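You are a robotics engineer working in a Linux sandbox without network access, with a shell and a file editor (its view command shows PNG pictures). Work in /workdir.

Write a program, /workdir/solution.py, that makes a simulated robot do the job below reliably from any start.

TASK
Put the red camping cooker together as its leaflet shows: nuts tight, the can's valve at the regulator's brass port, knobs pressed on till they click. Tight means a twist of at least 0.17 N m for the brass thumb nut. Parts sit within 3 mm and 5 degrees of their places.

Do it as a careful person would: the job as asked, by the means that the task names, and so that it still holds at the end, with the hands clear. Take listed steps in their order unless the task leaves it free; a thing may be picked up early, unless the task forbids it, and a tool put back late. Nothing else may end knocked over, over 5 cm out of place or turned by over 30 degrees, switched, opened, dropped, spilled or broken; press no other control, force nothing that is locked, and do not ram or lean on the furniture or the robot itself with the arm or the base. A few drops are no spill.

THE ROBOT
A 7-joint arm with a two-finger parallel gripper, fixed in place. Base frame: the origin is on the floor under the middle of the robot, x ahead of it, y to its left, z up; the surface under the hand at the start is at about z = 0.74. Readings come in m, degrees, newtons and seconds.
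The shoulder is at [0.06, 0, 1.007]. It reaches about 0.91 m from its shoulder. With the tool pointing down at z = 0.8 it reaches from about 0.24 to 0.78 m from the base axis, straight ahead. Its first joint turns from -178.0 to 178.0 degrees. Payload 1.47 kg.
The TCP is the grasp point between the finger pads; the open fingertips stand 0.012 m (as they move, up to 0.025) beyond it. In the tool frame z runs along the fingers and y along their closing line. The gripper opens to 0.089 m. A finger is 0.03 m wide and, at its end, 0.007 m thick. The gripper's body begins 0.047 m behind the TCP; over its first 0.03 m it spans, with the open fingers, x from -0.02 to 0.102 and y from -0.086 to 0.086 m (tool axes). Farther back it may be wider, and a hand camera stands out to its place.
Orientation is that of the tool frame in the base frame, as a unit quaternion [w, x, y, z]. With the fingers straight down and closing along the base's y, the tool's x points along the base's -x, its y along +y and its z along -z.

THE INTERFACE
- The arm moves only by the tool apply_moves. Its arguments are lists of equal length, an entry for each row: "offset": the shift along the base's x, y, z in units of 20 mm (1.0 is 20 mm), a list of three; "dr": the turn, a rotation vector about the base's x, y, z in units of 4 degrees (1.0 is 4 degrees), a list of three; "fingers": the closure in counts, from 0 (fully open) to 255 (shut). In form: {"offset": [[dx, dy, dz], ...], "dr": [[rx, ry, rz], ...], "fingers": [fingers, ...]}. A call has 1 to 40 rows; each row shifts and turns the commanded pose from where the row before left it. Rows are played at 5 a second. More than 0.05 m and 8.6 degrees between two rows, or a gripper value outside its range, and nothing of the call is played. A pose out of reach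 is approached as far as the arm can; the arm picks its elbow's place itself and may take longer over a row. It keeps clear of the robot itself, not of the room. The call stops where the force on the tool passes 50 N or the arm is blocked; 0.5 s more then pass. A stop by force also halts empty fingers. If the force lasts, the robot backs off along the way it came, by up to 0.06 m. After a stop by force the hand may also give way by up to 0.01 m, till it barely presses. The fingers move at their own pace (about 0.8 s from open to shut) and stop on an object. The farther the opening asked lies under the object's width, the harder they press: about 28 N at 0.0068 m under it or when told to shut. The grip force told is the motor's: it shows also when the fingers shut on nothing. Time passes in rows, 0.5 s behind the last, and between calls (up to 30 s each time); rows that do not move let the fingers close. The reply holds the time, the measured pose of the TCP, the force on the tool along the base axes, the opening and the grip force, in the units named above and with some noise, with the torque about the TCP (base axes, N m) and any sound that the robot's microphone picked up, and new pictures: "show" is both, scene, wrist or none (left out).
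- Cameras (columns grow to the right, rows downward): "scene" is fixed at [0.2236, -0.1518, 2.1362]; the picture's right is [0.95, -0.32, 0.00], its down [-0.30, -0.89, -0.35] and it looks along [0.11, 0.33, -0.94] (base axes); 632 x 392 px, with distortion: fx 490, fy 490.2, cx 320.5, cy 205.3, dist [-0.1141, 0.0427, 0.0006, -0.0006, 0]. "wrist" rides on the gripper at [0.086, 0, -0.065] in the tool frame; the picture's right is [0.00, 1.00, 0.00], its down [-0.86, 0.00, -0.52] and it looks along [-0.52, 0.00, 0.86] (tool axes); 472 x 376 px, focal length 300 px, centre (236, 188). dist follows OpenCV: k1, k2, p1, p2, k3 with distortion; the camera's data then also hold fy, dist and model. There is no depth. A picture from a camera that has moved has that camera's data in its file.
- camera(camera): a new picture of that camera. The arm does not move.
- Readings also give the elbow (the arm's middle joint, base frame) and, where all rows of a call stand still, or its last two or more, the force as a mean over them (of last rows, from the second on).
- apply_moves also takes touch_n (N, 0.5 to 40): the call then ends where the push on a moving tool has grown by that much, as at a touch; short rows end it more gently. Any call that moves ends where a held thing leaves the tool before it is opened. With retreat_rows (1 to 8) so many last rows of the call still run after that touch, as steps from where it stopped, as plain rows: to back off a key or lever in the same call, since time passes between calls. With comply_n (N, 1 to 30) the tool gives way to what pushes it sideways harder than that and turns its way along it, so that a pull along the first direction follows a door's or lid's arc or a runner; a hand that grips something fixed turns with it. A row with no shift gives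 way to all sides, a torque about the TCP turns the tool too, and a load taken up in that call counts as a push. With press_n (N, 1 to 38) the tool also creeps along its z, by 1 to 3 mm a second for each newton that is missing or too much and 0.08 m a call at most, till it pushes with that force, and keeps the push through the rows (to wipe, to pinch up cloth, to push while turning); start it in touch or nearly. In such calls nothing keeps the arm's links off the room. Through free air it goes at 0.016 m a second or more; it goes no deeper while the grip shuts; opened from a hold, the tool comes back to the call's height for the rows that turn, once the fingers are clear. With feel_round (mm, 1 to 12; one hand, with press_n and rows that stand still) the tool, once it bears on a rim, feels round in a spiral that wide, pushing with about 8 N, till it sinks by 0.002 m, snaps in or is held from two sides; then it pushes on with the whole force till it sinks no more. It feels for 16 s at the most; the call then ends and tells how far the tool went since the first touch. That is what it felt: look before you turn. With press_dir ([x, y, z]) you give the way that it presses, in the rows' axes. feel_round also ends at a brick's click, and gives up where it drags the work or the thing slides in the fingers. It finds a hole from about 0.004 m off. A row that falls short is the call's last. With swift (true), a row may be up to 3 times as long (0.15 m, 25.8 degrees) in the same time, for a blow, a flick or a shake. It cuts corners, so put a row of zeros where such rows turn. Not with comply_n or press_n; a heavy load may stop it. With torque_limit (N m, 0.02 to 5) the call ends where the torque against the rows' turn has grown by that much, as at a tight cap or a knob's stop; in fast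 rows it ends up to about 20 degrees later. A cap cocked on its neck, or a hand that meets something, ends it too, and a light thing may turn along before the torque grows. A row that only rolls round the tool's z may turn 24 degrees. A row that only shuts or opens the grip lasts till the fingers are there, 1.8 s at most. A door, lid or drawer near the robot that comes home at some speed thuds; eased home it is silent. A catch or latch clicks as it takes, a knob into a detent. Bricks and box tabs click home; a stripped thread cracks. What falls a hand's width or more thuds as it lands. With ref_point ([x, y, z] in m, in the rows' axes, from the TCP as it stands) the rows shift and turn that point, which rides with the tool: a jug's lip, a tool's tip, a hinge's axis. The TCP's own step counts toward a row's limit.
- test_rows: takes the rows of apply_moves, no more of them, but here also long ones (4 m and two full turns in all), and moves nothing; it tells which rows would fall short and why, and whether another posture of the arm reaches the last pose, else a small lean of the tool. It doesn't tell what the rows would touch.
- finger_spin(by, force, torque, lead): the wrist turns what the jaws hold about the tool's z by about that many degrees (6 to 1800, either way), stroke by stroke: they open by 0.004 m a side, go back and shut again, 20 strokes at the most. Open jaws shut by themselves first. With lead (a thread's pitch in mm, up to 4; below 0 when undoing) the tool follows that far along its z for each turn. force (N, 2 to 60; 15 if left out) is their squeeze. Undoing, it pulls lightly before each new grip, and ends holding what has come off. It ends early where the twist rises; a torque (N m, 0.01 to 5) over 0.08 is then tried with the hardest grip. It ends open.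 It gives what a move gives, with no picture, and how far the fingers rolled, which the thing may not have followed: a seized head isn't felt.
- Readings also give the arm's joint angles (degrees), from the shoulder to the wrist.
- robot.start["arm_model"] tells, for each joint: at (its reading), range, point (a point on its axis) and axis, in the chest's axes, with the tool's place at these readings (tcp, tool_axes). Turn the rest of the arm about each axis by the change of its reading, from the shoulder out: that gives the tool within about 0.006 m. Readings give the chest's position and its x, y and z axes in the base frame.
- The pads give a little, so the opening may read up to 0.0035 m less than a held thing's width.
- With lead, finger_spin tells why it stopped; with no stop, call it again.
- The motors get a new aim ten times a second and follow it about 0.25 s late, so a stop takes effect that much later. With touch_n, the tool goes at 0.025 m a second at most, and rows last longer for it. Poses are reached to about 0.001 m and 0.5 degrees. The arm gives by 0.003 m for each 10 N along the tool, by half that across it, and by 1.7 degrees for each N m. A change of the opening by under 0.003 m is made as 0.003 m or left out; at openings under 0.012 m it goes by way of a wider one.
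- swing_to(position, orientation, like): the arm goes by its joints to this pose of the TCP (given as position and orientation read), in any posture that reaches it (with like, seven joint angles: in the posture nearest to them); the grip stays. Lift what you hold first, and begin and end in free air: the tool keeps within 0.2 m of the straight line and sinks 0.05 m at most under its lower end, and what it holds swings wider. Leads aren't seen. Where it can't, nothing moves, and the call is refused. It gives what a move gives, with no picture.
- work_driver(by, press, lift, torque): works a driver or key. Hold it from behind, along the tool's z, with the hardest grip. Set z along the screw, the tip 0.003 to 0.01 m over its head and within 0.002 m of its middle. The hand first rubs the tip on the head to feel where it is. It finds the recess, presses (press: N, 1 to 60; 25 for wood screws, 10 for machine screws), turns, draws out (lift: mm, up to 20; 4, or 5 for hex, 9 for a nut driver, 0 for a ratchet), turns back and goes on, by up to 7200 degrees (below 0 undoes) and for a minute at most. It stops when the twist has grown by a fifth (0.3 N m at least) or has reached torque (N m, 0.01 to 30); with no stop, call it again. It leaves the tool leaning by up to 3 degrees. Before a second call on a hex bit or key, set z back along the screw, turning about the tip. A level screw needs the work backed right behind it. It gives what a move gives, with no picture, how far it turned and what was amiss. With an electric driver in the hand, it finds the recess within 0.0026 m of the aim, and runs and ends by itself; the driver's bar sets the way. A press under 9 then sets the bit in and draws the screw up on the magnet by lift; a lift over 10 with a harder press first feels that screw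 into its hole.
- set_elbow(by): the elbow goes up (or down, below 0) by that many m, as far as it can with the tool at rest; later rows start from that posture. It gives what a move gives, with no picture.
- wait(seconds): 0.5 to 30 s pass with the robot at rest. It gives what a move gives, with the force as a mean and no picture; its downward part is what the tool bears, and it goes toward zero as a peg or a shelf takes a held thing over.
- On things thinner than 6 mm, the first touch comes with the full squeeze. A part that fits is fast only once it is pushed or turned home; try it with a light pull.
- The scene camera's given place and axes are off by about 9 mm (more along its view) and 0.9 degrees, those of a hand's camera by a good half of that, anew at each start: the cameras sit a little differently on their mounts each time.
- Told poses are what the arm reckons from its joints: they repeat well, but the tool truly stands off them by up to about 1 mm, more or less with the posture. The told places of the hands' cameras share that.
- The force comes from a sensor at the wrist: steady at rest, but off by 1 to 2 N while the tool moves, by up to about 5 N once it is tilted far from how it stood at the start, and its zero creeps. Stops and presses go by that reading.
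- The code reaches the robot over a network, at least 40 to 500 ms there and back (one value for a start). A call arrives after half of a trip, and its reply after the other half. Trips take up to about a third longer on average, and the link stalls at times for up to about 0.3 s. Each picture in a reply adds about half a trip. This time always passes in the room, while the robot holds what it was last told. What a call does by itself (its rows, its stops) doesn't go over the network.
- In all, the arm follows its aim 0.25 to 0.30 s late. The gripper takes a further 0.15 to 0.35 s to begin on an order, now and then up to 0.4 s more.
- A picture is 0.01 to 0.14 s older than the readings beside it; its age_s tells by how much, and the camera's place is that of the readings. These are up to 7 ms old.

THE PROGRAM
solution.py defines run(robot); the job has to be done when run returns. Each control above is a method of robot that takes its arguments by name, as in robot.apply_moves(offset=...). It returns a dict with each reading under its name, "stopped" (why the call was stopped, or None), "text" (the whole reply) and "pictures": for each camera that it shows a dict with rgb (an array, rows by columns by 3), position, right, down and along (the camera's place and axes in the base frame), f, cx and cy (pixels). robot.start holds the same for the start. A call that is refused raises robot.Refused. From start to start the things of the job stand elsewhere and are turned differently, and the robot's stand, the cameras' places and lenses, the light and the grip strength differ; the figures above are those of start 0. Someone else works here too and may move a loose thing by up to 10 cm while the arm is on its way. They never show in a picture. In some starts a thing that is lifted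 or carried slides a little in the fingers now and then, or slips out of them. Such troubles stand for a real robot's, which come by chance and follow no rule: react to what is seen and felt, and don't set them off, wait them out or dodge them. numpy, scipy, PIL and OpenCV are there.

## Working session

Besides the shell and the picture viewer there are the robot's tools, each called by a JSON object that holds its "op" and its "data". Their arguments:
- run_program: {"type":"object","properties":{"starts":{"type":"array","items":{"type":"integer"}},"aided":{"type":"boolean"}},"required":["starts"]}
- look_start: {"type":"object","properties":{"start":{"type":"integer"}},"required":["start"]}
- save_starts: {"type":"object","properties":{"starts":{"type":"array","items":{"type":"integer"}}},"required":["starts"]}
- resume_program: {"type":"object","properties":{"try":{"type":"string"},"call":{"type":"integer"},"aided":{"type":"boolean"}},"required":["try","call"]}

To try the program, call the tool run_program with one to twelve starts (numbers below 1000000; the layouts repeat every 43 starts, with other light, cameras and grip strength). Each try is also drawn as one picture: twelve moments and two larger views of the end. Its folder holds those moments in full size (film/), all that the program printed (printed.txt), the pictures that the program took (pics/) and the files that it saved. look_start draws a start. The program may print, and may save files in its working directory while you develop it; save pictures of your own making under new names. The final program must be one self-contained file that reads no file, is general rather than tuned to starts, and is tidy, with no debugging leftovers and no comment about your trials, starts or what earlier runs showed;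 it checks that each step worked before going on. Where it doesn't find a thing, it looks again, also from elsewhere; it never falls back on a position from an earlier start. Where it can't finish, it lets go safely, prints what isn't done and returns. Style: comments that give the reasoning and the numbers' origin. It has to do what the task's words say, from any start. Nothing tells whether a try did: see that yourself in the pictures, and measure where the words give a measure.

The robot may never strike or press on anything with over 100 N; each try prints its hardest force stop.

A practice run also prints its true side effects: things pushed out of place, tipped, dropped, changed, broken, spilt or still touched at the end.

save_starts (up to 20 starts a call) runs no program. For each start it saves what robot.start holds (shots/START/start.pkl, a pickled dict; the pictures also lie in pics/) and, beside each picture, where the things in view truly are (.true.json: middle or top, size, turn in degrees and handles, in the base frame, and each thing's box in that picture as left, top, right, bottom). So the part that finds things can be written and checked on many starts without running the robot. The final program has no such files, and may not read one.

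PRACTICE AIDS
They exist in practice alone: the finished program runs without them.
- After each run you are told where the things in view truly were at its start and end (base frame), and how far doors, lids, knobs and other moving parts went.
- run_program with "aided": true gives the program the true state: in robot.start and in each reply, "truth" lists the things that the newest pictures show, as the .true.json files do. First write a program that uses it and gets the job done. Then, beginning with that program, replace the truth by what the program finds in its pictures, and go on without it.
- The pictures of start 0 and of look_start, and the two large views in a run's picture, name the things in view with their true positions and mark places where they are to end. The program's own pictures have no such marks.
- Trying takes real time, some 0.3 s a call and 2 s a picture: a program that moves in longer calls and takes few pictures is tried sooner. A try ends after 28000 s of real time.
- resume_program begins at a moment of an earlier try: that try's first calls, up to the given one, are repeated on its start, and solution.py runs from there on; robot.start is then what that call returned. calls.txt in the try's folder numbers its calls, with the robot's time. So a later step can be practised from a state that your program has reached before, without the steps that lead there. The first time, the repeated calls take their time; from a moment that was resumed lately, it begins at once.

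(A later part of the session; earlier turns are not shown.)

```bash
cd /workdir && cat dev/p6_room.py dev/p7_search.py
```

```text
# ---------------------------------------------------------------- finding room to move

HOVER = 45.0                # from this far above a grip, the camera looks straight at the thing
AMPLE = 22.0                # room to spare on the way, over all errors of the survey
SWIVELS = (0, 30, -30)      # the elbow off to one side gets the wrist's roll past its limit
LEANS = (0, 10, -10, 20, -20, 30, -30, 40, -40, 50, -50)


def box_corners(boxes):
    return np.array([[box[i][0], box[j][1], box[k][2]]
                     for box in boxes for i, j, k in itertools.product((0, 1), repeat=3)])


def hull(gap, load):
    """Corners of the boxes round the hand and its load, in the tool frame."""
    corners = box_corners(hand_boxes(round(gap)))
    return np.vstack([corners, carry(load[1], box_corners([load[0].box]))]) if load else corners


def box_distance(boxes, points):
    """How far, up to 30 mm, the nearest of the points lies outside the boxes; below 0 inside."""
    p = points[((points > boxes[:, 0].min(0) - 30) & (points < boxes[:, 1].max(0) + 30)).all(1)]
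    x, y, z = np.abs(p.T[:, None] - boxes.mean(1).T[..., None]) - np.ptp(boxes, axis=1).T[..., None] / 2
    return np.maximum(np.maximum(x, y), z).min(initial=30)


def folded(azimuth, roll):
    """Joint angles that hold the tool upright, high and near the base, clear of everything."""
    return np.array([azimuth, -10, 0, 115, 0, 75, roll], float)


def steps(start, end, most):
    """Joint angles from after start up to end, no joint turning by more than its entry of most at a time."""
    return np.linspace(start, end, int(np.abs((end - start) / most).max()) + 2)[1:]


def wide(width):
    """The opening on the way down to a thing."""
    return min(OPEN, width + 13)


def loose(width):
    """The opening that lets a thing go; the fingers make no change under 3 mm, nor below 12 mm."""
    return min(OPEN, max(width + 5, 13))


@dataclass(eq=False)
class Grip:
    hand: np.ndarray        # the tool's pose in the frame of the thing
    width: float
    cost: float
    swivel: float = 0


@cache
def usual_grips(kind, leans):
    """Grips on an upright thing; the tool leans about the line on which the jaws close.

    A leaning finger takes the thing near its low corner, which keeps that corner off the table.
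    """
    return [Grip(shift(hold.tips) @ shift(0, 0, 7 * abs(np.sin(np.radians(lean)))) @ turn("z", jaw) @ DOWN
                 @ turn("y", lean) @ shift(8 * np.clip(lean / 20, -1, 1), 0, -tip_depth(hold.width)),
                 hold.width, (lean / 12) ** 2 + rank)
            for lean in leans for rank, hold in enumerate(kind.holds) for jaw in hold.jaws]


def slanted_grips(kind, poses):
    """Grips that turn a fallen thing from one pose to the other.

    In both the jaws close level and the fingers, 30 mm wide, point down and end 1 mm off the
    ground.  Within that they get the pinch as far onto their pads as they can: at their middle,
    or near either edge, which leaves room for a neighbour.
    """
    grips, grounds = [], [kind.ground(pose) + 1 for pose in poses]
    for hold, lean, which in itertools.product(kind.pinches, range(-180, 180, 6), (0, 1)):
        frame = shift(hold.tips) @ turn("y", -hold.lying) @ turn("z", hold.jaws[which]) @ DOWN @ turn("y", lean)
        tools = [pose @ frame for pose in poses]
        if all(tool[2, 2] < -0.25 and abs(tool[2, 1]) < 0.1 for tool in tools):
            for side in (span(8, 0.5), span(3, 0.5) + 12, span(3, 0.5) - 12):
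                depth = np.min([(tool[2, 3] - ground + side * tool[2, 0] - 15 * abs(tool[2, 0])) / -tool[2, 2]
                                for tool, ground in zip(tools, grounds)], axis=0).clip(max=10)
                on_pad = np.minimum(depth, 16 - np.abs(side))
                i = on_pad.argmax()
                if on_pad[i] > 0.5:
                    grips.append(Grip(frame @ shift(side[i], 0, depth[i] - tip_depth(hold.width)), hold.width,
                                      sum((lean_of(tool) / 25) ** 2 for tool in tools) + 6 / on_pad[i]))
    return grips


def pair(grips, take, put):
    """The cheapest of the grips that both finders allow, as each of them gives it, or None."""
    best, best_cost = None, np.inf
    for grip in sorted(grips, key=lambda g: g.cost):
        first = grip.cost < best_cost and take(grip)
        second = first and grip.cost + first.cost < best_cost and put(grip)
        if second and grip.cost + first.cost + second.cost < best_cost:
            best, best_cost = (first, second), grip.cost + first.cost + second.cost
    return best


class Room:
    """What stands where, and how near the robot comes to it."""

    def __init__(self, arm):
        self.arm = arm
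        self.things = []
        self.table = None
        self.walls = np.zeros((0, 4))       # rows n with n . (x, y, z, 1) = distance from a wall

    def set_table(self, pose):
        """The table stands in a corner, 20 mm from the walls; all three far sides count as walls."""
        self.table = pose
        sides = [(-1, 0, 0, TABLE_X + 20), (1, 0, 0, TABLE_X + 20), (0, -1, 0, TABLE_Y + 20)]
        self.walls = np.array(sides) @ inverse(pose)

    def cloud(self, without=None, near=None):
        """Surface points of the things; near a pose, only those that a hand there could reach."""
        points = np.vstack([np.zeros((0, 3))] + [carry(t.pose, t.kind.shape.skin)
                                                 for t in self.things if t is not without])
        if near is not None:
            away, up = np.linalg.norm(points[:, :2] - near[:2, 3], axis=1), points[:, 2] - near[2, 3]
            points = points[(up > -12) & (away < 110 + 3 * np.maximum(up, 0))]
        return points

    def clearance(self, joints, gap, cloud, load=None):
        """The least distance, up to 30 mm, of hand, forearm and load (a shape and its pose in the tool frame).

        Walls count as 5 mm nearer, being known less well than the things.  To the pads the table
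        counts as 6 mm farther, since its height is known best and they have to come close to it.
        """
        tools, pivots, _ = self.arm.forward(joints[None])
        tool, elbow, wrist = tools[0], pivots[0, 3], pivots[0, 5]
        least = box_distance(hand_boxes(round(gap)), carry(inverse(tool), cloud))
        if load:
            shape, grip = load
            least = min(least, shape.distance(carry(inverse(tool @ grip), cloud)))
        corners = carry(tool, hull(gap, load))
        balls = np.vstack([carry(tool, [(0, 0, -190), (0, 0, -250)]), np.linspace(wrist, elbow, 5)])
        radii = np.array([55, 55, 90, 80, 70, 70, 80])
        high = cloud[cloud[:, 2] > balls[:, 2].min() - 120]
        least = min(least, (np.linalg.norm(high[:, None] - balls, axis=2) - radii).min(initial=30))
        for wall in self.walls:
            least = min(least, (corners @ wall[:3]).min() + wall[3] - 5,
                        (balls @ wall[:3] - radii).min() + wall[3] - 5)
        heights = corners[:, 2].reshape(-1, 8).min(1) - TABLE
        heights[[0, 4]] += 6
        return min(least, heights.min(), (balls[:, 2] - radii).min() - TABLE)

    def masked(self, point, eye):
        """Whether the cooker stands between the eye and the point."""
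        back = inverse(self.things[0].pose)
        return bool(COOKER.shape.hides(carry(back, [point]), carry(back, eye))[0])

    def grip_finder(self, thing, pose, taking):
        """A function that gives the cheapest way to have a Grip on the thing at this pose, or None.

        It chooses among the thing's equal turns and the elbow's swivels.  Costs grow as joint
        limits and obstacles come near, and the arm must also reach the pose HOVER higher.
        """
        kind, others = thing.kind, self.cloud(thing, pose)

        @cache
        def cheapest(grip):
            checks = [(loose(grip.width), others)]
            if taking:
                checks = [(wide(grip.width), others), (grip.width, others),
                          (wide(grip.width), carry(pose, kind.shape.skin))]
            hands, options = np.array(kind.alike) @ grip.hand, []
            # What is round and lies may also be taken with the jaws tilted, by up to 37 degrees.
            hands = hands[[tool[2, 2] < -0.25 and abs(tool[2, 1]) < 0.6 for tool in pose @ hands]]
            tilts = np.degrees(np.arcsin((pose @ hands)[:, 2, 1]))
            for swivel in SWIVELS if len(hands) else ():
                joints, margin = self.arm.solve(np.vstack([pose @ hands, raised(pose, HOVER) @ hands]), swivel)
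                margin = np.minimum(margin[:len(hands)], margin[len(hands):])
                options += [(12 / (margin[i] + 3) + abs(swivel) / 30 + (tilts[i] / 20) ** 2
                             + abs(joints[i, 6]) / 500, i, swivel, joints[i])
                            for i in np.flatnonzero(margin > 0)]
            best, seen = None, set()
            for cost, i, swivel, joints in sorted(options, key=lambda option: option[0]):
                if (best and cost + 0.3 > best.cost) or i in seen:
                    continue
                seen.add(i)
                least = min(self.clearance(joints, gap, cloud) for gap, cloud in checks)
                cost += max(0, 10 / max(least, 1e-3) - 2.5)
                if taking:
                    cost += 2 * self.masked(carry(pose @ hands[i], (0, 0, tip_depth(grip.width))),
                                            (pose @ hands[i] @ MOUNT)[:3, 3])
                cost += 3 * any(np.allclose(hands[i], hand) for hand in thing.tried)
                if least > 0.7 and (best is None or cost < best.cost):
                    best = Grip(hands[i], grip.width, cost, swivel)
            return best
        return cheapest

    def stopovers(self, thing, rest=np.eye(4)):
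        """Poses on the table, in easy reach, that leave the most room round the thing when it rests so."""
        radius = thing.kind.shape.radius
        grid = np.array([(x, y, 0) for x in span(TABLE_X, 20) for y in span(TABLE_Y, 20)])
        spots = carry(self.table, grid)
        free = np.minimum(cKDTree(self.cloud(thing)[:, :2]).query(spots[:, :2])[0],
                          ((TABLE_X, TABLE_Y) - np.abs(grid[:, :2])).min(1) - 20) - radius
        merit = np.minimum(free, 70) - 0.3 * np.maximum(np.abs(np.hypot(spots[:, 0], spots[:, 1]) - 520) - 100, 0)
        merit = np.where(free > 8, merit - 0.01 * np.linalg.norm(spots - thing.pose[:3, 3], axis=1), -np.inf)
        for _ in range(4):
            if merit.max() == -np.inf:
                return
            spot = spots[merit.argmax()]
            merit[np.linalg.norm(spots - spot, axis=1) < 100] = -np.inf
            for yaw in (0,) if thing.kind.is_round(rest) else (-90, 90, 0, 180):
                yield upright(*spot, heading(spot) + yaw) @ rest

    def way(self, thing, seat):
        """Grips to take the thing and to put it, and the stopover to put it at first, if one is needed."""
        kind, now = thing.kind, thing.kind.resting(thing.pose)
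        upright_grips = usual_grips(kind, LEANS) if now[2, 2] > 0.9 else []
        if upright_grips:
            # A nut is spun about the tool's own axis.
            grips, ends = usual_grips(kind, (0,)) if kind is NUT else upright_grips, [seat]
        else:
            # One grip turns a fallen thing by a right angle, so upside down it takes two.  A pan
            # arm would hardly stay standing on its thin foot, so it goes straight to its seat if it can.
            then = kind.lying(kind.falls[0]) if now[2, 2] < -0.5 else np.eye(4)
            grips, ends = slanted_grips(kind, (now, then)), [seat] * (kind is PAN_ARM) + list(self.stopovers(thing, then))
        take, puts = self.grip_finder(thing, thing.pose, True), [self.grip_finder(thing, end, False) for end in ends]
        for end, put in zip(ends, puts):
            found = pair(grips, take, put)
            if found:
                return *found, None if end is seat else end
        # It is very near, very far, hemmed in or points the wrong way, so it is first laid elsewhere as it is.
        for carrying in (upright_grips, slanted_grips(kind, (now, now))):
            for spot in self.stopovers(thing, now):
                found = pair(carrying, take, self.grip_finder(thing, spot, False))
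                again = self.grip_finder(thing, spot, True)
                if found and any(pair(grips, again, put) for put in puts[:5]):
                    return *found, spot
        raise Stuck(f"there is no room to take the {kind.name} and put it in its place")

    def climb(self, joints, room, corners):
        """A way up from these joint angles to 300 mm, as (height of hand and load over the table, joints).

        Where straight up is tight or out of reach, the hand sidesteps and straightens as it rises.
        """
        tool, way = self.arm.forward(joints[None])[0][0], []
        while True:
            way.append((carry(tool, corners)[:, 2].min() - TABLE, joints))
            if way[-1][0] > 300:
                return way
            straighter = tool @ screw((0, 0, 0, *8 * np.cross((0, 0, -1), tool[2, :3])))
            tools = [shift(x, y, 15) @ t for t in (tool, straighter) for x in (0, -11, 11) for y in (0, -11, 11)]
            options, margins = self.arm.solve(tools, joints[2])
            merits = []
            for q, margin in zip(options, margins):
                merits.append(min(room(q), AMPLE) + 3 * min(margin, 0) - 0.05 * len(merits))
                if merits[-1] > AMPLE - 1:
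                    break
            best = np.argmax(merits)
            if margins[best] < -8 or room(options[best]) < min(1, room(joints) - 0.5):
                return way
            tool, joints = tools[best], options[best]

    def route(self, goal, swivel, held=None, load=None):
        """Joint angles to swing through on the way to the goal: up, across as low as is clear, and down.

        The least height, 75 mm, passes over any loose part, also one that has been moved unseen.
        """
        arm, cloud, corners = self.arm, self.cloud(held), hull(self.arm.gap, load)
        room = partial(self.clearance, gap=arm.gap, cloud=cloud, load=load)

        def clear(stops, need):
            return all(room(q) > need for a, b in zip(stops, stops[1:]) for q in steps(a, b, (2, 2, 3, 3, 6, 6, 12)))

        def pruned(stops):
            if len(stops) < 3 or clear([stops[0], stops[-1]], min(AMPLE, *map(room, stops)) - 1):
                return [stops[0], stops[-1]]
            return pruned(stops[:len(stops) // 2 + 1]) + pruned(stops[len(stops) // 2:])

        joints, margin = arm.solve([goal], swivel)
        if margin[0] < -5 or room(joints[0]) < 0:
            raise NoWay("a pose is out of reach or there is no room at it")
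        climbs = [self.climb(q, room, corners) for q in (arm.joints, joints[0])]
        for need, drawn_in, height in itertools.product((AMPLE - 2, 6), (False, True), (75, 110, 150, 220, 300)):
            up, down = ([q for _, q in way[:1 + sum(h < height for h, _ in way)]] for way in climbs)
            across = [folded(q[0] + 0.8 * q[2], q[6]) for q in (up[-1], down[-1]) if drawn_in]
            if clear([up[-1], *across, down[-1]], need):
                stops = pruned(up) + across + pruned(down)[::-1]
                # A swing may stray only 0.2 m from the straight line, so wide ones are split.
                return [q for a, b in zip(stops, stops[1:]) if np.abs(b - a).max() > 1
                        for q in steps(a, b, (55,) + (360,) * 6)]
        raise NoWay("there is no clear way for the arm")


# ---------------------------------------------------------------- searching

class Plan:
    """The views' edges laid on level planes and averaged: a plan of the place, height by height.

    An edge that truly lies at a plane's height falls on the same spot from every view, while
    edges at other heights smear out.
    """
    CELL = 1.5

    def __init__(self, views, frame, half_x, half_y, hiders=()):
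        self.views, self.size = views, (int(2 * half_x / self.CELL), int(2 * half_y / self.CELL))
        self.corner = frame @ shift(-half_x, -half_y, 0)
        self.masks, self.levels = [], {}
        for view in views:
            mask = np.zeros(view.image.shape[:2], np.uint8)
            mask[3:-3, 3:-3] = 1
            clouds = [carry(t.pose, t.kind.shape.points) for t in hiders]
            if view.tool is not None:
                clouds += [carry(view.tool, box_corners([box])) for box in hand_boxes(round(view.gap))[[0, 1, 4, 5]]]
            for cloud in clouds:
                cv2.fillConvexPoly(mask, cv2.convexHull(view.project(cloud).clip(-9e3, 9e3).astype(np.int32)), 0)
            self.masks.append(cv2.erode(mask, np.ones((5, 5))))

    def flatten(self, z, layer):
        """The mean over the views of layer(view, warp), where warp lays a picture on the height z."""
        total, count = 0.0, np.float32(0.5)
        for view, mask in zip(self.views, self.masks):
            to_camera = (inverse(view.pose) @ self.corner @ shift(0, 0, z))[:3, [0, 1, 3]]
            lens = np.array([[view.f, 0, view.centre[0]], [0, view.f, view.centre[1]], [0, 0, 1]])
            warp = partial(cv2.warpPerspective, M=lens @ to_camera * (self.CELL, self.CELL, 1), dsize=self.size,
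                           flags=cv2.INTER_LINEAR | cv2.WARP_INVERSE_MAP)
            seen = warp(mask)[..., None]
            total, count = total + seen * layer(view, warp), count + seen
        return total / count

    def level(self, z):
        if z not in self.levels:
            self.levels[z] = self.flatten(z, lambda view, warp: edge_field(warp(view.image), view.floor)[0])
        return self.levels[z]

    def candidates(self, kind, rest, count, yaws=None, taken=()):
        """The likeliest poses of a thing that rests so, off the places of the things in taken.

        Big things are sought on a coarser plan, so that steps of 4 degrees do for all sizes.
        """
        points, tangents = kind.shape.edges(carry(inverse(rest), (0, 0, 5000)))
        points, tangents = carry(rest, points), tangents @ rest[:3, :3].T
        flat = np.flatnonzero(np.abs(tangents[:, 2]) < 0.3)
        flat = flat[np.linspace(0, len(flat) - 1, min(len(flat), 90)).astype(int)]
        points, tangents = points[flat], tangents[flat]
        radius = np.hypot(points[:, 0], points[:, 1]).max()
        coarser = int(max(1, radius / 25 / self.CELL + 0.5))
        cell, rim = coarser * self.CELL, int(radius / coarser / self.CELL) + 2
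        heights, width, height = 4 * np.round(points[:, 2] / 4), self.size[0] // coarser, self.size[1] // coarser
        fields = {z: np.pad(cv2.resize(self.level(z)[:height * coarser, :width * coarser], (width, height),
                                       interpolation=cv2.INTER_AREA).transpose(2, 0, 1),
                            ((0, 0), (rim, rim), (rim, rim))) for z in set(heights)}
        if yaws is None:
            yaws = [0] if kind.is_round(rest) else range(0, 360, 4)
        best, best_yaw = np.full((height, width), -1, np.float32), np.zeros((height, width))
        for yaw in yaws:
            score = np.zeros_like(best)
            cells = np.round(carry(turn("z", yaw), points) / cell).astype(int) + rim
            angles = 2 * (np.arctan2(tangents[:, 1], tangents[:, 0]) + np.radians(yaw + 90))
            for (x, y, _), angle, z in zip(cells, angles, heights):
                for channel, share in zip(fields[z], (np.cos(angle), np.sin(angle))):
                    score = cv2.scaleAdd(channel[y:y + height, x:x + width], share, score)
            best_yaw[score > best] = yaw
            best = np.maximum(best, score)
        paint = self.flatten(np.median(heights), lambda view, warp: warp(np.float32(view.painted(kind.colour)))[..., None])
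        best *= np.minimum(1, 0.3 + 8 * cv2.blur(cv2.resize(paint, (width, height)), (2 * rim - 3,) * 2))
        for thing in taken:
            outline = carry(inverse(self.corner) @ thing.pose, thing.kind.shape.points)[:, :2] / cell
            outline = cv2.convexHull(outline.round().astype(np.int32))
            cv2.fillConvexPoly(best, outline, -1)
            cv2.polylines(best, [outline], True, -1, int(14 / cell) + 1)    # no part is narrower than this
        poses = []
        for _ in range(count):
            y, x = np.unravel_index(best.argmax(), best.shape)
            place = np.array([x, y]) * cell + (cell - self.CELL) / 2
            poses.append(self.corner @ upright(*place, 0, best_yaw[y, x]) @ rest)
            cv2.circle(best, (int(x), int(y)), max(4, rim // 4), -1, -1)
        return poses, cell


def tint(views, kind, pose, blockers=()):
    """The share of a thing's surface in sight that has its colour."""
    skin = kind.shape.skin[len(kind.shape.points):]
    skin, hits = skin[::len(skin) // 150 + 1], []
    for view in views if kind.colour != "any" else ():
        facing = carry(pose, skin[~kind.shape.hides(skin, carry(inverse(pose), view.pose[:3, 3]))])
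        u, v = view.project(facing[view.shows(facing, blockers)]).round().astype(int).T
        hits.extend(view.painted(kind.colour)[v, u])
    return float(np.mean(hits)) if hits else 1.0


def sighting(plan, kind, rest, known, yaws=None):
    """The best fit of a thing that rests so, and its merit from 0 to 1: its edges, if its colour is there."""
    poses, cell = plan.candidates(kind, rest, 5, yaws, known)
    found = []
    for pose in poses:
        blockers = hiding(known, pose)
        pose, edges = sharpen(plan.views, kind, pose, 1.5 * cell, blockers)
        # Only small marks tell the plate's quarter turns apart, and the regulator's half turns.
        if kind is DRIP_PLATE:
            turns = [pose, pose @ turn("z", 90)]
            pose = max(turns, key=lambda p: sweep(plan.views, stud_holes_shape(), [p], blockers)[0])
        elif kind is REGULATOR and lean_of(pose) < 1:
            turned = sharpen(plan.views, kind, pose @ turn("z", 180), 3, blockers)
            pose, edges = max((pose, edges), turned, key=lambda f: f[1])
        found.append((pose, edges * min(1, 0.3 + 7 * tint(plan.views, kind, pose, blockers))))
    return max(found, key=lambda f: f[1])


def on_print(views, pose, blockers):
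    """Slide the leaflet along its foot onto its print, since its pale ends hardly show against the wall.

    The two upper rows of drawings are 400 mm wide and lie 15 mm right of its middle.  Also gives
    how dense the edges are there: about 0.5 on the print, under 0.1 on a bare wall.
    """
    xs = span(600, 5)
    spots = carry(pose @ PAGE, list(itertools.product(xs, range(100, 260, 5), [0])))
    ink = np.max([view.shows(spots, blockers) * np.linalg.norm(sample(view.field, view.project(spots)[None])[0], axis=1)
                  for view in views], axis=0)
    ink = np.convolve(ink.reshape(len(xs), -1).mean(1), np.full(80, 1 / 80), "same")
    return pose @ shift(xs[ink.argmax()] - 15, 0, 0), ink.max()


def hiding(things, pose):
    """Shapes and poses of those things that stand near enough to hide something at this pose."""
    return [(t.kind.shape, t.pose) for t in things
            if np.linalg.norm(t.pose[:3, 3] - pose[:3, 3]) < 110 + 1.3 * t.kind.shape.radius]


def aim(eye, target, roll=0.0):
    """The tool pose that has the camera at eye look at target; at roll 0 it is on the hand's far side."""
    along = (target - eye) / np.linalg.norm(target - eye)
    right = np.cross(along, turn("z", heading(eye) + roll)[:3, 0])
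    right /= np.linalg.norm(right)
    camera = shift(eye)
    camera[:3, :3] = np.array([right, np.cross(along, right), along]).T
    return camera @ inverse(MOUNT)


def reddest_spot(view):
    """Where, within the arm's reach, the view shows the most red at about the cooker's height."""
    spots = view.on_level(np.argwhere(view.painted("red"))[:, ::-1], TABLE + 60)
    spots = spots[np.hypot(spots[:, 0], spots[:, 1]) < 900]
    spots = spots[::len(spots) // 600 + 1]
    if len(spots) < 20:
        return None
    near = np.linalg.norm(spots[:, None] - spots, axis=2) < 150
    return spots[near[near.sum(1).argmax()]].mean(0)
```

```bash
cd /workdir && cat dev/p8_job.py
```

```text
# ---------------------------------------------------------------- knowing where things are

SURE = 0.5                  # merit from which a sighting counts; chance matches stay under it
# Big things first, so that no small one is found in the details of a big one.
WANTED = (DRIP_PLATE, COVER, RACK, CAN, GUARD, BURNER, BURNER_TOP, FLAME_RING, REGULATOR, BLACK, BLUE, ORANGE, NUT, NUT)


class Scout:
    """Carries the camera about and keeps the room up to date."""

    def __init__(self, robot):
        self.robot = robot
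        self.arm = Arm(robot)
        self.room = Room(self.arm)
        self.cooker = None
        self.held, self.grip = None, None       # the thing in the hand, and its pose in the tool frame

    def travel(self, goal, swivel=0):
        load = self.held and (self.held.kind.shape, self.grip)
        for choice in sorted(SWIVELS, key=lambda s: abs(s - swivel)):
            try:
                for joints in self.room.route(goal, choice, self.held, load):
                    self.arm.swing(joints)
            except NoWay:
                continue
            if self.arm.move(goal, still=1):
                raise Trouble(f"the arm was stopped on its way: {self.arm.reply['stopped']}")
            return
        raise NoWay("the arm found no clear way to a pose")

    def visit(self, goals):
        """A view from the first of these tool poses that the hand can get to with room to spare."""
        joints, margins = self.arm.solve(goals)
        cloud = self.room.cloud(self.held)
        for goal, q, margin in zip(goals, joints, margins):
            if margin > 3 and self.room.clearance(q, self.arm.gap, cloud) > 20:
                try:
                    self.travel(goal)
                except NoWay:
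                    continue
                return [self.arm.look()]
        return []

    def gaze(self, target, offset, roll=0.0):
        """A view of the target from this offset, or from nearer the base if that is out of reach."""
        eye = target + offset
        inward = -np.r_[eye[:2], 0] / np.linalg.norm(eye[:2])
        return self.visit([aim(eye + pull * inward, target, roll) for pull in (0, 50, -50, 100, -100, 150, 220, 300)])

    def close_up(self, target, sides, distance=200):
        """A slanting view of the target from one of these sides (headings), the steeper the better."""
        goals = []
        for slant, side in itertools.product((31, 15, 45, 60), sides):
            eye = target + carry(turn("z", side) @ turn("y", slant), (0, 0, distance))
            goals += [aim(eye, target, side - heading(eye) + roll) for roll in (0, 180, 90, -90)]
        return self.visit(sorted(goals, key=lambda goal: lean_of(goal) // 10))

    def find_cooker(self):
        """Look where the scene camera shows red, and failing that all along the front."""
        picture = self.robot.start["pictures"]["scene"]
        guesses = [reddest_spot(View(picture, camera_pose(picture)))]
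        guesses += [carry(turn("z", a), (520, 0, TABLE + DECK)) for a in (0, 40, -25, 70)]
        for guess in (g for g in guesses if g is not None):
            # The hand may start close to a wall, so it turns away from there before it unfolds.
            self.arm.swing(folded(heading(guess), self.arm.joints[6]))
            for _ in range(2):
                views = self.gaze(guess, carry(turn("z", heading(guess)), (450, 0, TABLE + 480)) - guess)
                if not views:
                    break
                # Till it is calibrated, the camera may be 15 mm nearer or farther than is stated.
                plan = Plan(views, upright(*guess[:2], TABLE), 350, 350)
                pose, merit = max((sighting(plan, COOKER, shift(0, 0, z), []) for z in span(16, 8)), key=lambda f: f[1])
                note("cooker", unscrew(pose), merit)
                if merit > 0.58:
                    return raised(pose, TABLE - pose[2, 3])
                guess = reddest_spot(views[0])
                if guess is None:
                    break
        raise Trouble("the cooker was not found")

    def calibrate_camera(self):
        """Find the cooker, and with it how the hand camera truly sits; gives the views taken."""
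        for _ in range(3):
            pose, views = self.find_cooker(), []
            self.cooker = Thing(COOKER, pose, mounted=True)
            self.room.things = [self.cooker]
            middle = carry(pose, (0, 0, DECK))
            for roll, slant in ((0, 0), (90, 0), (90, 31), (0, 31), (-90, 31), (-90, 0)):
                offset = carry(turn("z", heading(middle) + roll) @ turn("y", slant), (0, 0, 320))
                views += self.gaze(middle, offset, roll)
            mount, self.cooker.pose, found = calibrate(views, self.arm.mount, pose)
            note("mount", unscrew(inverse(MOUNT) @ mount), unscrew(self.cooker.pose), len(views), found)
            if len(views) >= 4 and found > 0.82:
                self.arm.mount = mount
                return views
        raise Trouble("the views of the cooker do not agree")

    def overview(self):
        """Views of the whole table.  The hand stays near the cooker, away from any wall."""
        frame = upright(*self.cooker.pose[:2, 3], TABLE, heading(self.cooker.pose[:3, 3]))
        views = []
        for ahead, left in ((-1, -1), (1, -1), (1, 0), (1, 1), (-1, 1), (-1, 0)):
            target = carry(frame, (-20 + 130 * ahead, 290 * left, 0))
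            views += self.gaze(target, carry(frame, (-40 + 80 * ahead, 220 * left, 420)) - target)
        return views

    def comb(self):
        """Nearer views of the table, tile by tile."""
        tiles = [(x, y) for x in (-330, -110, 110, 330) for y in (-260, -60, 140) if y < 0 or abs(x) > 200]
        return [view for x, y in tiles for view in self.gaze(carry(self.room.table, (x, y, 0)), (0, 0, 330))]

    def find_leaflet(self):
        """It stands behind the cooker, where the hand and the forearm have to keep clear of it."""
        table, views = self.room.table, []
        for places in (((-110, 90), (70, -90)), ((-200, -90), (-20, 90), (160, 90))):
            for x, roll in places:
                target = carry(table, (x / 2, 210, 110))
                views += self.gaze(target, carry(table, (x, -130, 450)) - target, roll)
            if views:
                plan = Plan(views, table @ shift(0, TABLE_Y / 2, 0), TABLE_X, TABLE_Y / 2, [self.cooker])
                pose, edges = sighting(plan, LEAFLET, np.eye(4), [self.cooker], range(-20, 21, 2))
                pose, ink = on_print(views, pose, hiding([self.cooker], pose))
                note("leaflet", unscrew(inverse(table) @ pose), edges, ink, len(views))
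                if min(edges, ink) > 0.35:
                    self.room.things.append(Thing(LEAFLET, pose))
                    return
        raise Trouble("the leaflet was not found")

    def survey(self):
        """Find the table, the leaflet and every part; parts that stay unfound are sought when they are due."""
        views = self.calibrate_camera()
        room, cooker = self.room, self.cooker
        frame = upright(*cooker.pose[:2, 3], TABLE, heading(cooker.pose[:3, 3]) - 90)
        for _ in range(2):
            views += self.overview()
            table, merit = sighting(Plan(views, frame, 720, 620, [cooker]), TABLE_TOP, np.eye(4), [], range(-90, 90, 2))
            note("table", unscrew(table), merit)
            if merit > 0.55:
                break
        else:
            raise Trouble("the edges of the table were not found")
        room.set_table(table)
        self.find_leaflet()
        missing = self.identify(views, WANTED)
        if missing:
            self.identify(self.comb(), missing)

    def identify(self, views, kinds, frame=None, half=(TABLE_X + 25, TABLE_Y + 25), fallen=False):
        """Add to the room the things of these kinds that the views show; gives the kinds not found."""
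        room, missing = self.room, []
        hiders = [t for t in room.things if t.kind in (COOKER, LEAFLET)]
        plan = Plan(views, room.table if frame is None else frame, *half, hiders)
        for kind in kinds:
            # The holder is sought together with the pan arms in it.
            stale = [t for t in room.things if kind is RACK and t.kind in (RACK, PAN_ARM) and not t.mounted]
            known = [t for t in room.things if not (t.lost or t in stale or t.kind is CAN_REST)]
            rests = [shift(0, 0, z) for z in {0, kind.stand}] + [kind.lying(fall) for fall in kind.falls if fallen]
            pose, merit = max((sighting(plan, kind, rest, known) for rest in rests), key=lambda f: f[1])
            new = [Thing(kind, pose)]
            if kind is RACK:
                new, merit = self.racked(views, pose, known)
            elif kind is CAN and not any(t.kind is CAN_REST for t in room.things):
                room.things.append(Thing(CAN_REST, raised(pose, TABLE - pose[2, 3])))
            note("found", kind, pose, merit)
            if merit > SURE:
                for old in [t for t in room.things if t.kind is kind and t.lost][:1]:
                    stale.append(old)
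                    new[0].tried = old.tried
                room.things = [t for t in room.things if t not in stale] + new
            else:
                missing.append(kind)
        return missing

    def racked(self, views, pose, known):
        """The holder, which may point either way, with the pan arms still in it; and their merit."""
        options, due = [], len(SLOTS) - sum(t.kind is PAN_ARM for t in known)
        for rack in (pose, pose @ turn("z", 180)):
            fits = [sharpen(views, PAN_ARM, rack @ slot, 2, hiding(known, rack)) for slot in SLOTS]
            merits = np.array([merit for _, merit in fits])
            note("racked", 100 * merits)
            filled = sorted(i for i in np.argsort(-merits)[:due] if merits[i] >= 0.6 * abs(merits.max())) or [0]
            arms = [Thing(PAN_ARM, fits[i][0]) for i in filled]
            options.append(([Thing(RACK, rack)] + arms, 1.5 * merits[filled].mean()))   # a third of their edges is black on black
        return max(options, key=lambda option: option[1])

    def seek(self, kind):
        """A loose thing of this kind.  One that is lost is sought round its last place, then everywhere."""
        for attempt in range(4):
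            due = [t for t in self.room.things if t.kind is kind and not t.mounted]
            lost = [t for t in due if t.lost]
            if due and not lost:
                return due[0]
            if attempt == 3:
                raise Stuck(f"the {kind.name} was not found")
            self.arm.fingers(OPEN)
            if lost and attempt == 0:
                spot = np.r_[lost[0].pose[:2, 3], TABLE]
                views, area = self.gaze(spot, (0, 0, 330)), (shift(spot), (200, 200))
                for side in (90, -90):
                    views += self.close_up(spot, [heading(spot) + side, heading(spot) + 1.6 * side], 300)
            else:
                views, area = self.comb() + (self.overview() if attempt == 2 else []), ()
            if views and self.identify(views, [kind], *area, fallen=True) and kind is PAN_ARM:
                self.identify(views, [RACK], *area)

    def in_sight(self, thing, view):
        """Whether the view shows enough of the thing's edges to judge by."""
        blockers = hiding([t for t in self.room.things if t is not thing], thing.pose)
        return len(view.edges(thing.kind.shape, thing.pose, blockers)[0]) > 15

    def refit(self, thing, views, reach, spread):
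        """Fit a thing that is within reach mm of its pose; gives the share of its edges found."""
        shape = thing.kind.shape
        blockers = hiding([t for t in self.room.things if t is not thing], thing.pose)
        poses = nearby(thing.pose, reach, 1.0, (0,) if thing.kind.is_round(thing.pose) else span(reach / 2, 2))
        pose, found = fit(views, shape, poses[sweep(views, shape, poses, blockers).argmax()], spread, blockers)
        note("refit", thing, pose, found, views, blockers)
        thing.pose = pose
        return found

    def assembly(self):
        """The cooker with what is on it, as one shape.  Small parts have too much play to lend their edges."""
        whole = Shape()
        for thing in self.room.things:
            if thing.mounted:
                whole.include(thing.kind.shape, inverse(self.cooker.pose) @ thing.pose, thing.kind.shape.radius > 80)
        return whole

    def move_assembly(self, pose):
        change = pose @ inverse(self.cooker.pose)
        for thing in self.room.things:
            if thing.mounted:
                thing.pose = change @ thing.pose

    def refit_cooker(self, views, newcomer=None):
        """Fit the cooker to views from where the hand works, so that the arm's own error there cancels.

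        One close view tells its turn less well than that is known already.  But it is light, and
        pushing a part in may have shifted and turned it.
        """
        whole = self.assembly()
        blockers = [(newcomer.kind.shape, newcomer.pose) if newcomer else (self.held.kind.shape, views[0].tool @ self.grip)]
        pose, found = fit(views, whole, self.cooker.pose, level(1, 0.3 * (len(views) > 1), 0.7), blockers)
        shifted = best_of(views, whole, nearby(pose, 8, 1, span(2, 0.5)), blockers)
        if not np.allclose(shifted, pose):
            note("SHIFTED", unscrew(inverse(pose) @ shifted), found)
            pose, found = fit(views, whole, shifted, level(1, 0.5, 0.7), blockers)
        note("refit", self.cooker, pose, found, views, blockers)
        if found > 0.35:
            self.move_assembly(pose)
        elif not newcomer:
            self.cooker.lost = True
            raise Trouble("the cooker is not where it was")

    def refind_cooker(self):
        whole, middle = Kind(COOKER.name, self.assembly(), "red"), carry(self.cooker.pose, (0, 0, DECK))
        views = [view for x in (-90, 90) for view in self.gaze(middle, carry(self.cooker.pose, (x, -90, 450)) - middle)]
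        if views:
            pose, merit = sighting(Plan(views, self.cooker.pose, 330, 330), whole, np.eye(4), [], range(-44, 45, 2))
            note("cooker again", unscrew(inverse(self.cooker.pose) @ pose), merit)
            if merit > SURE:
                self.move_assembly(pose)
                self.cooker.lost = False
                return
        raise Trouble("the cooker was not found again")
```

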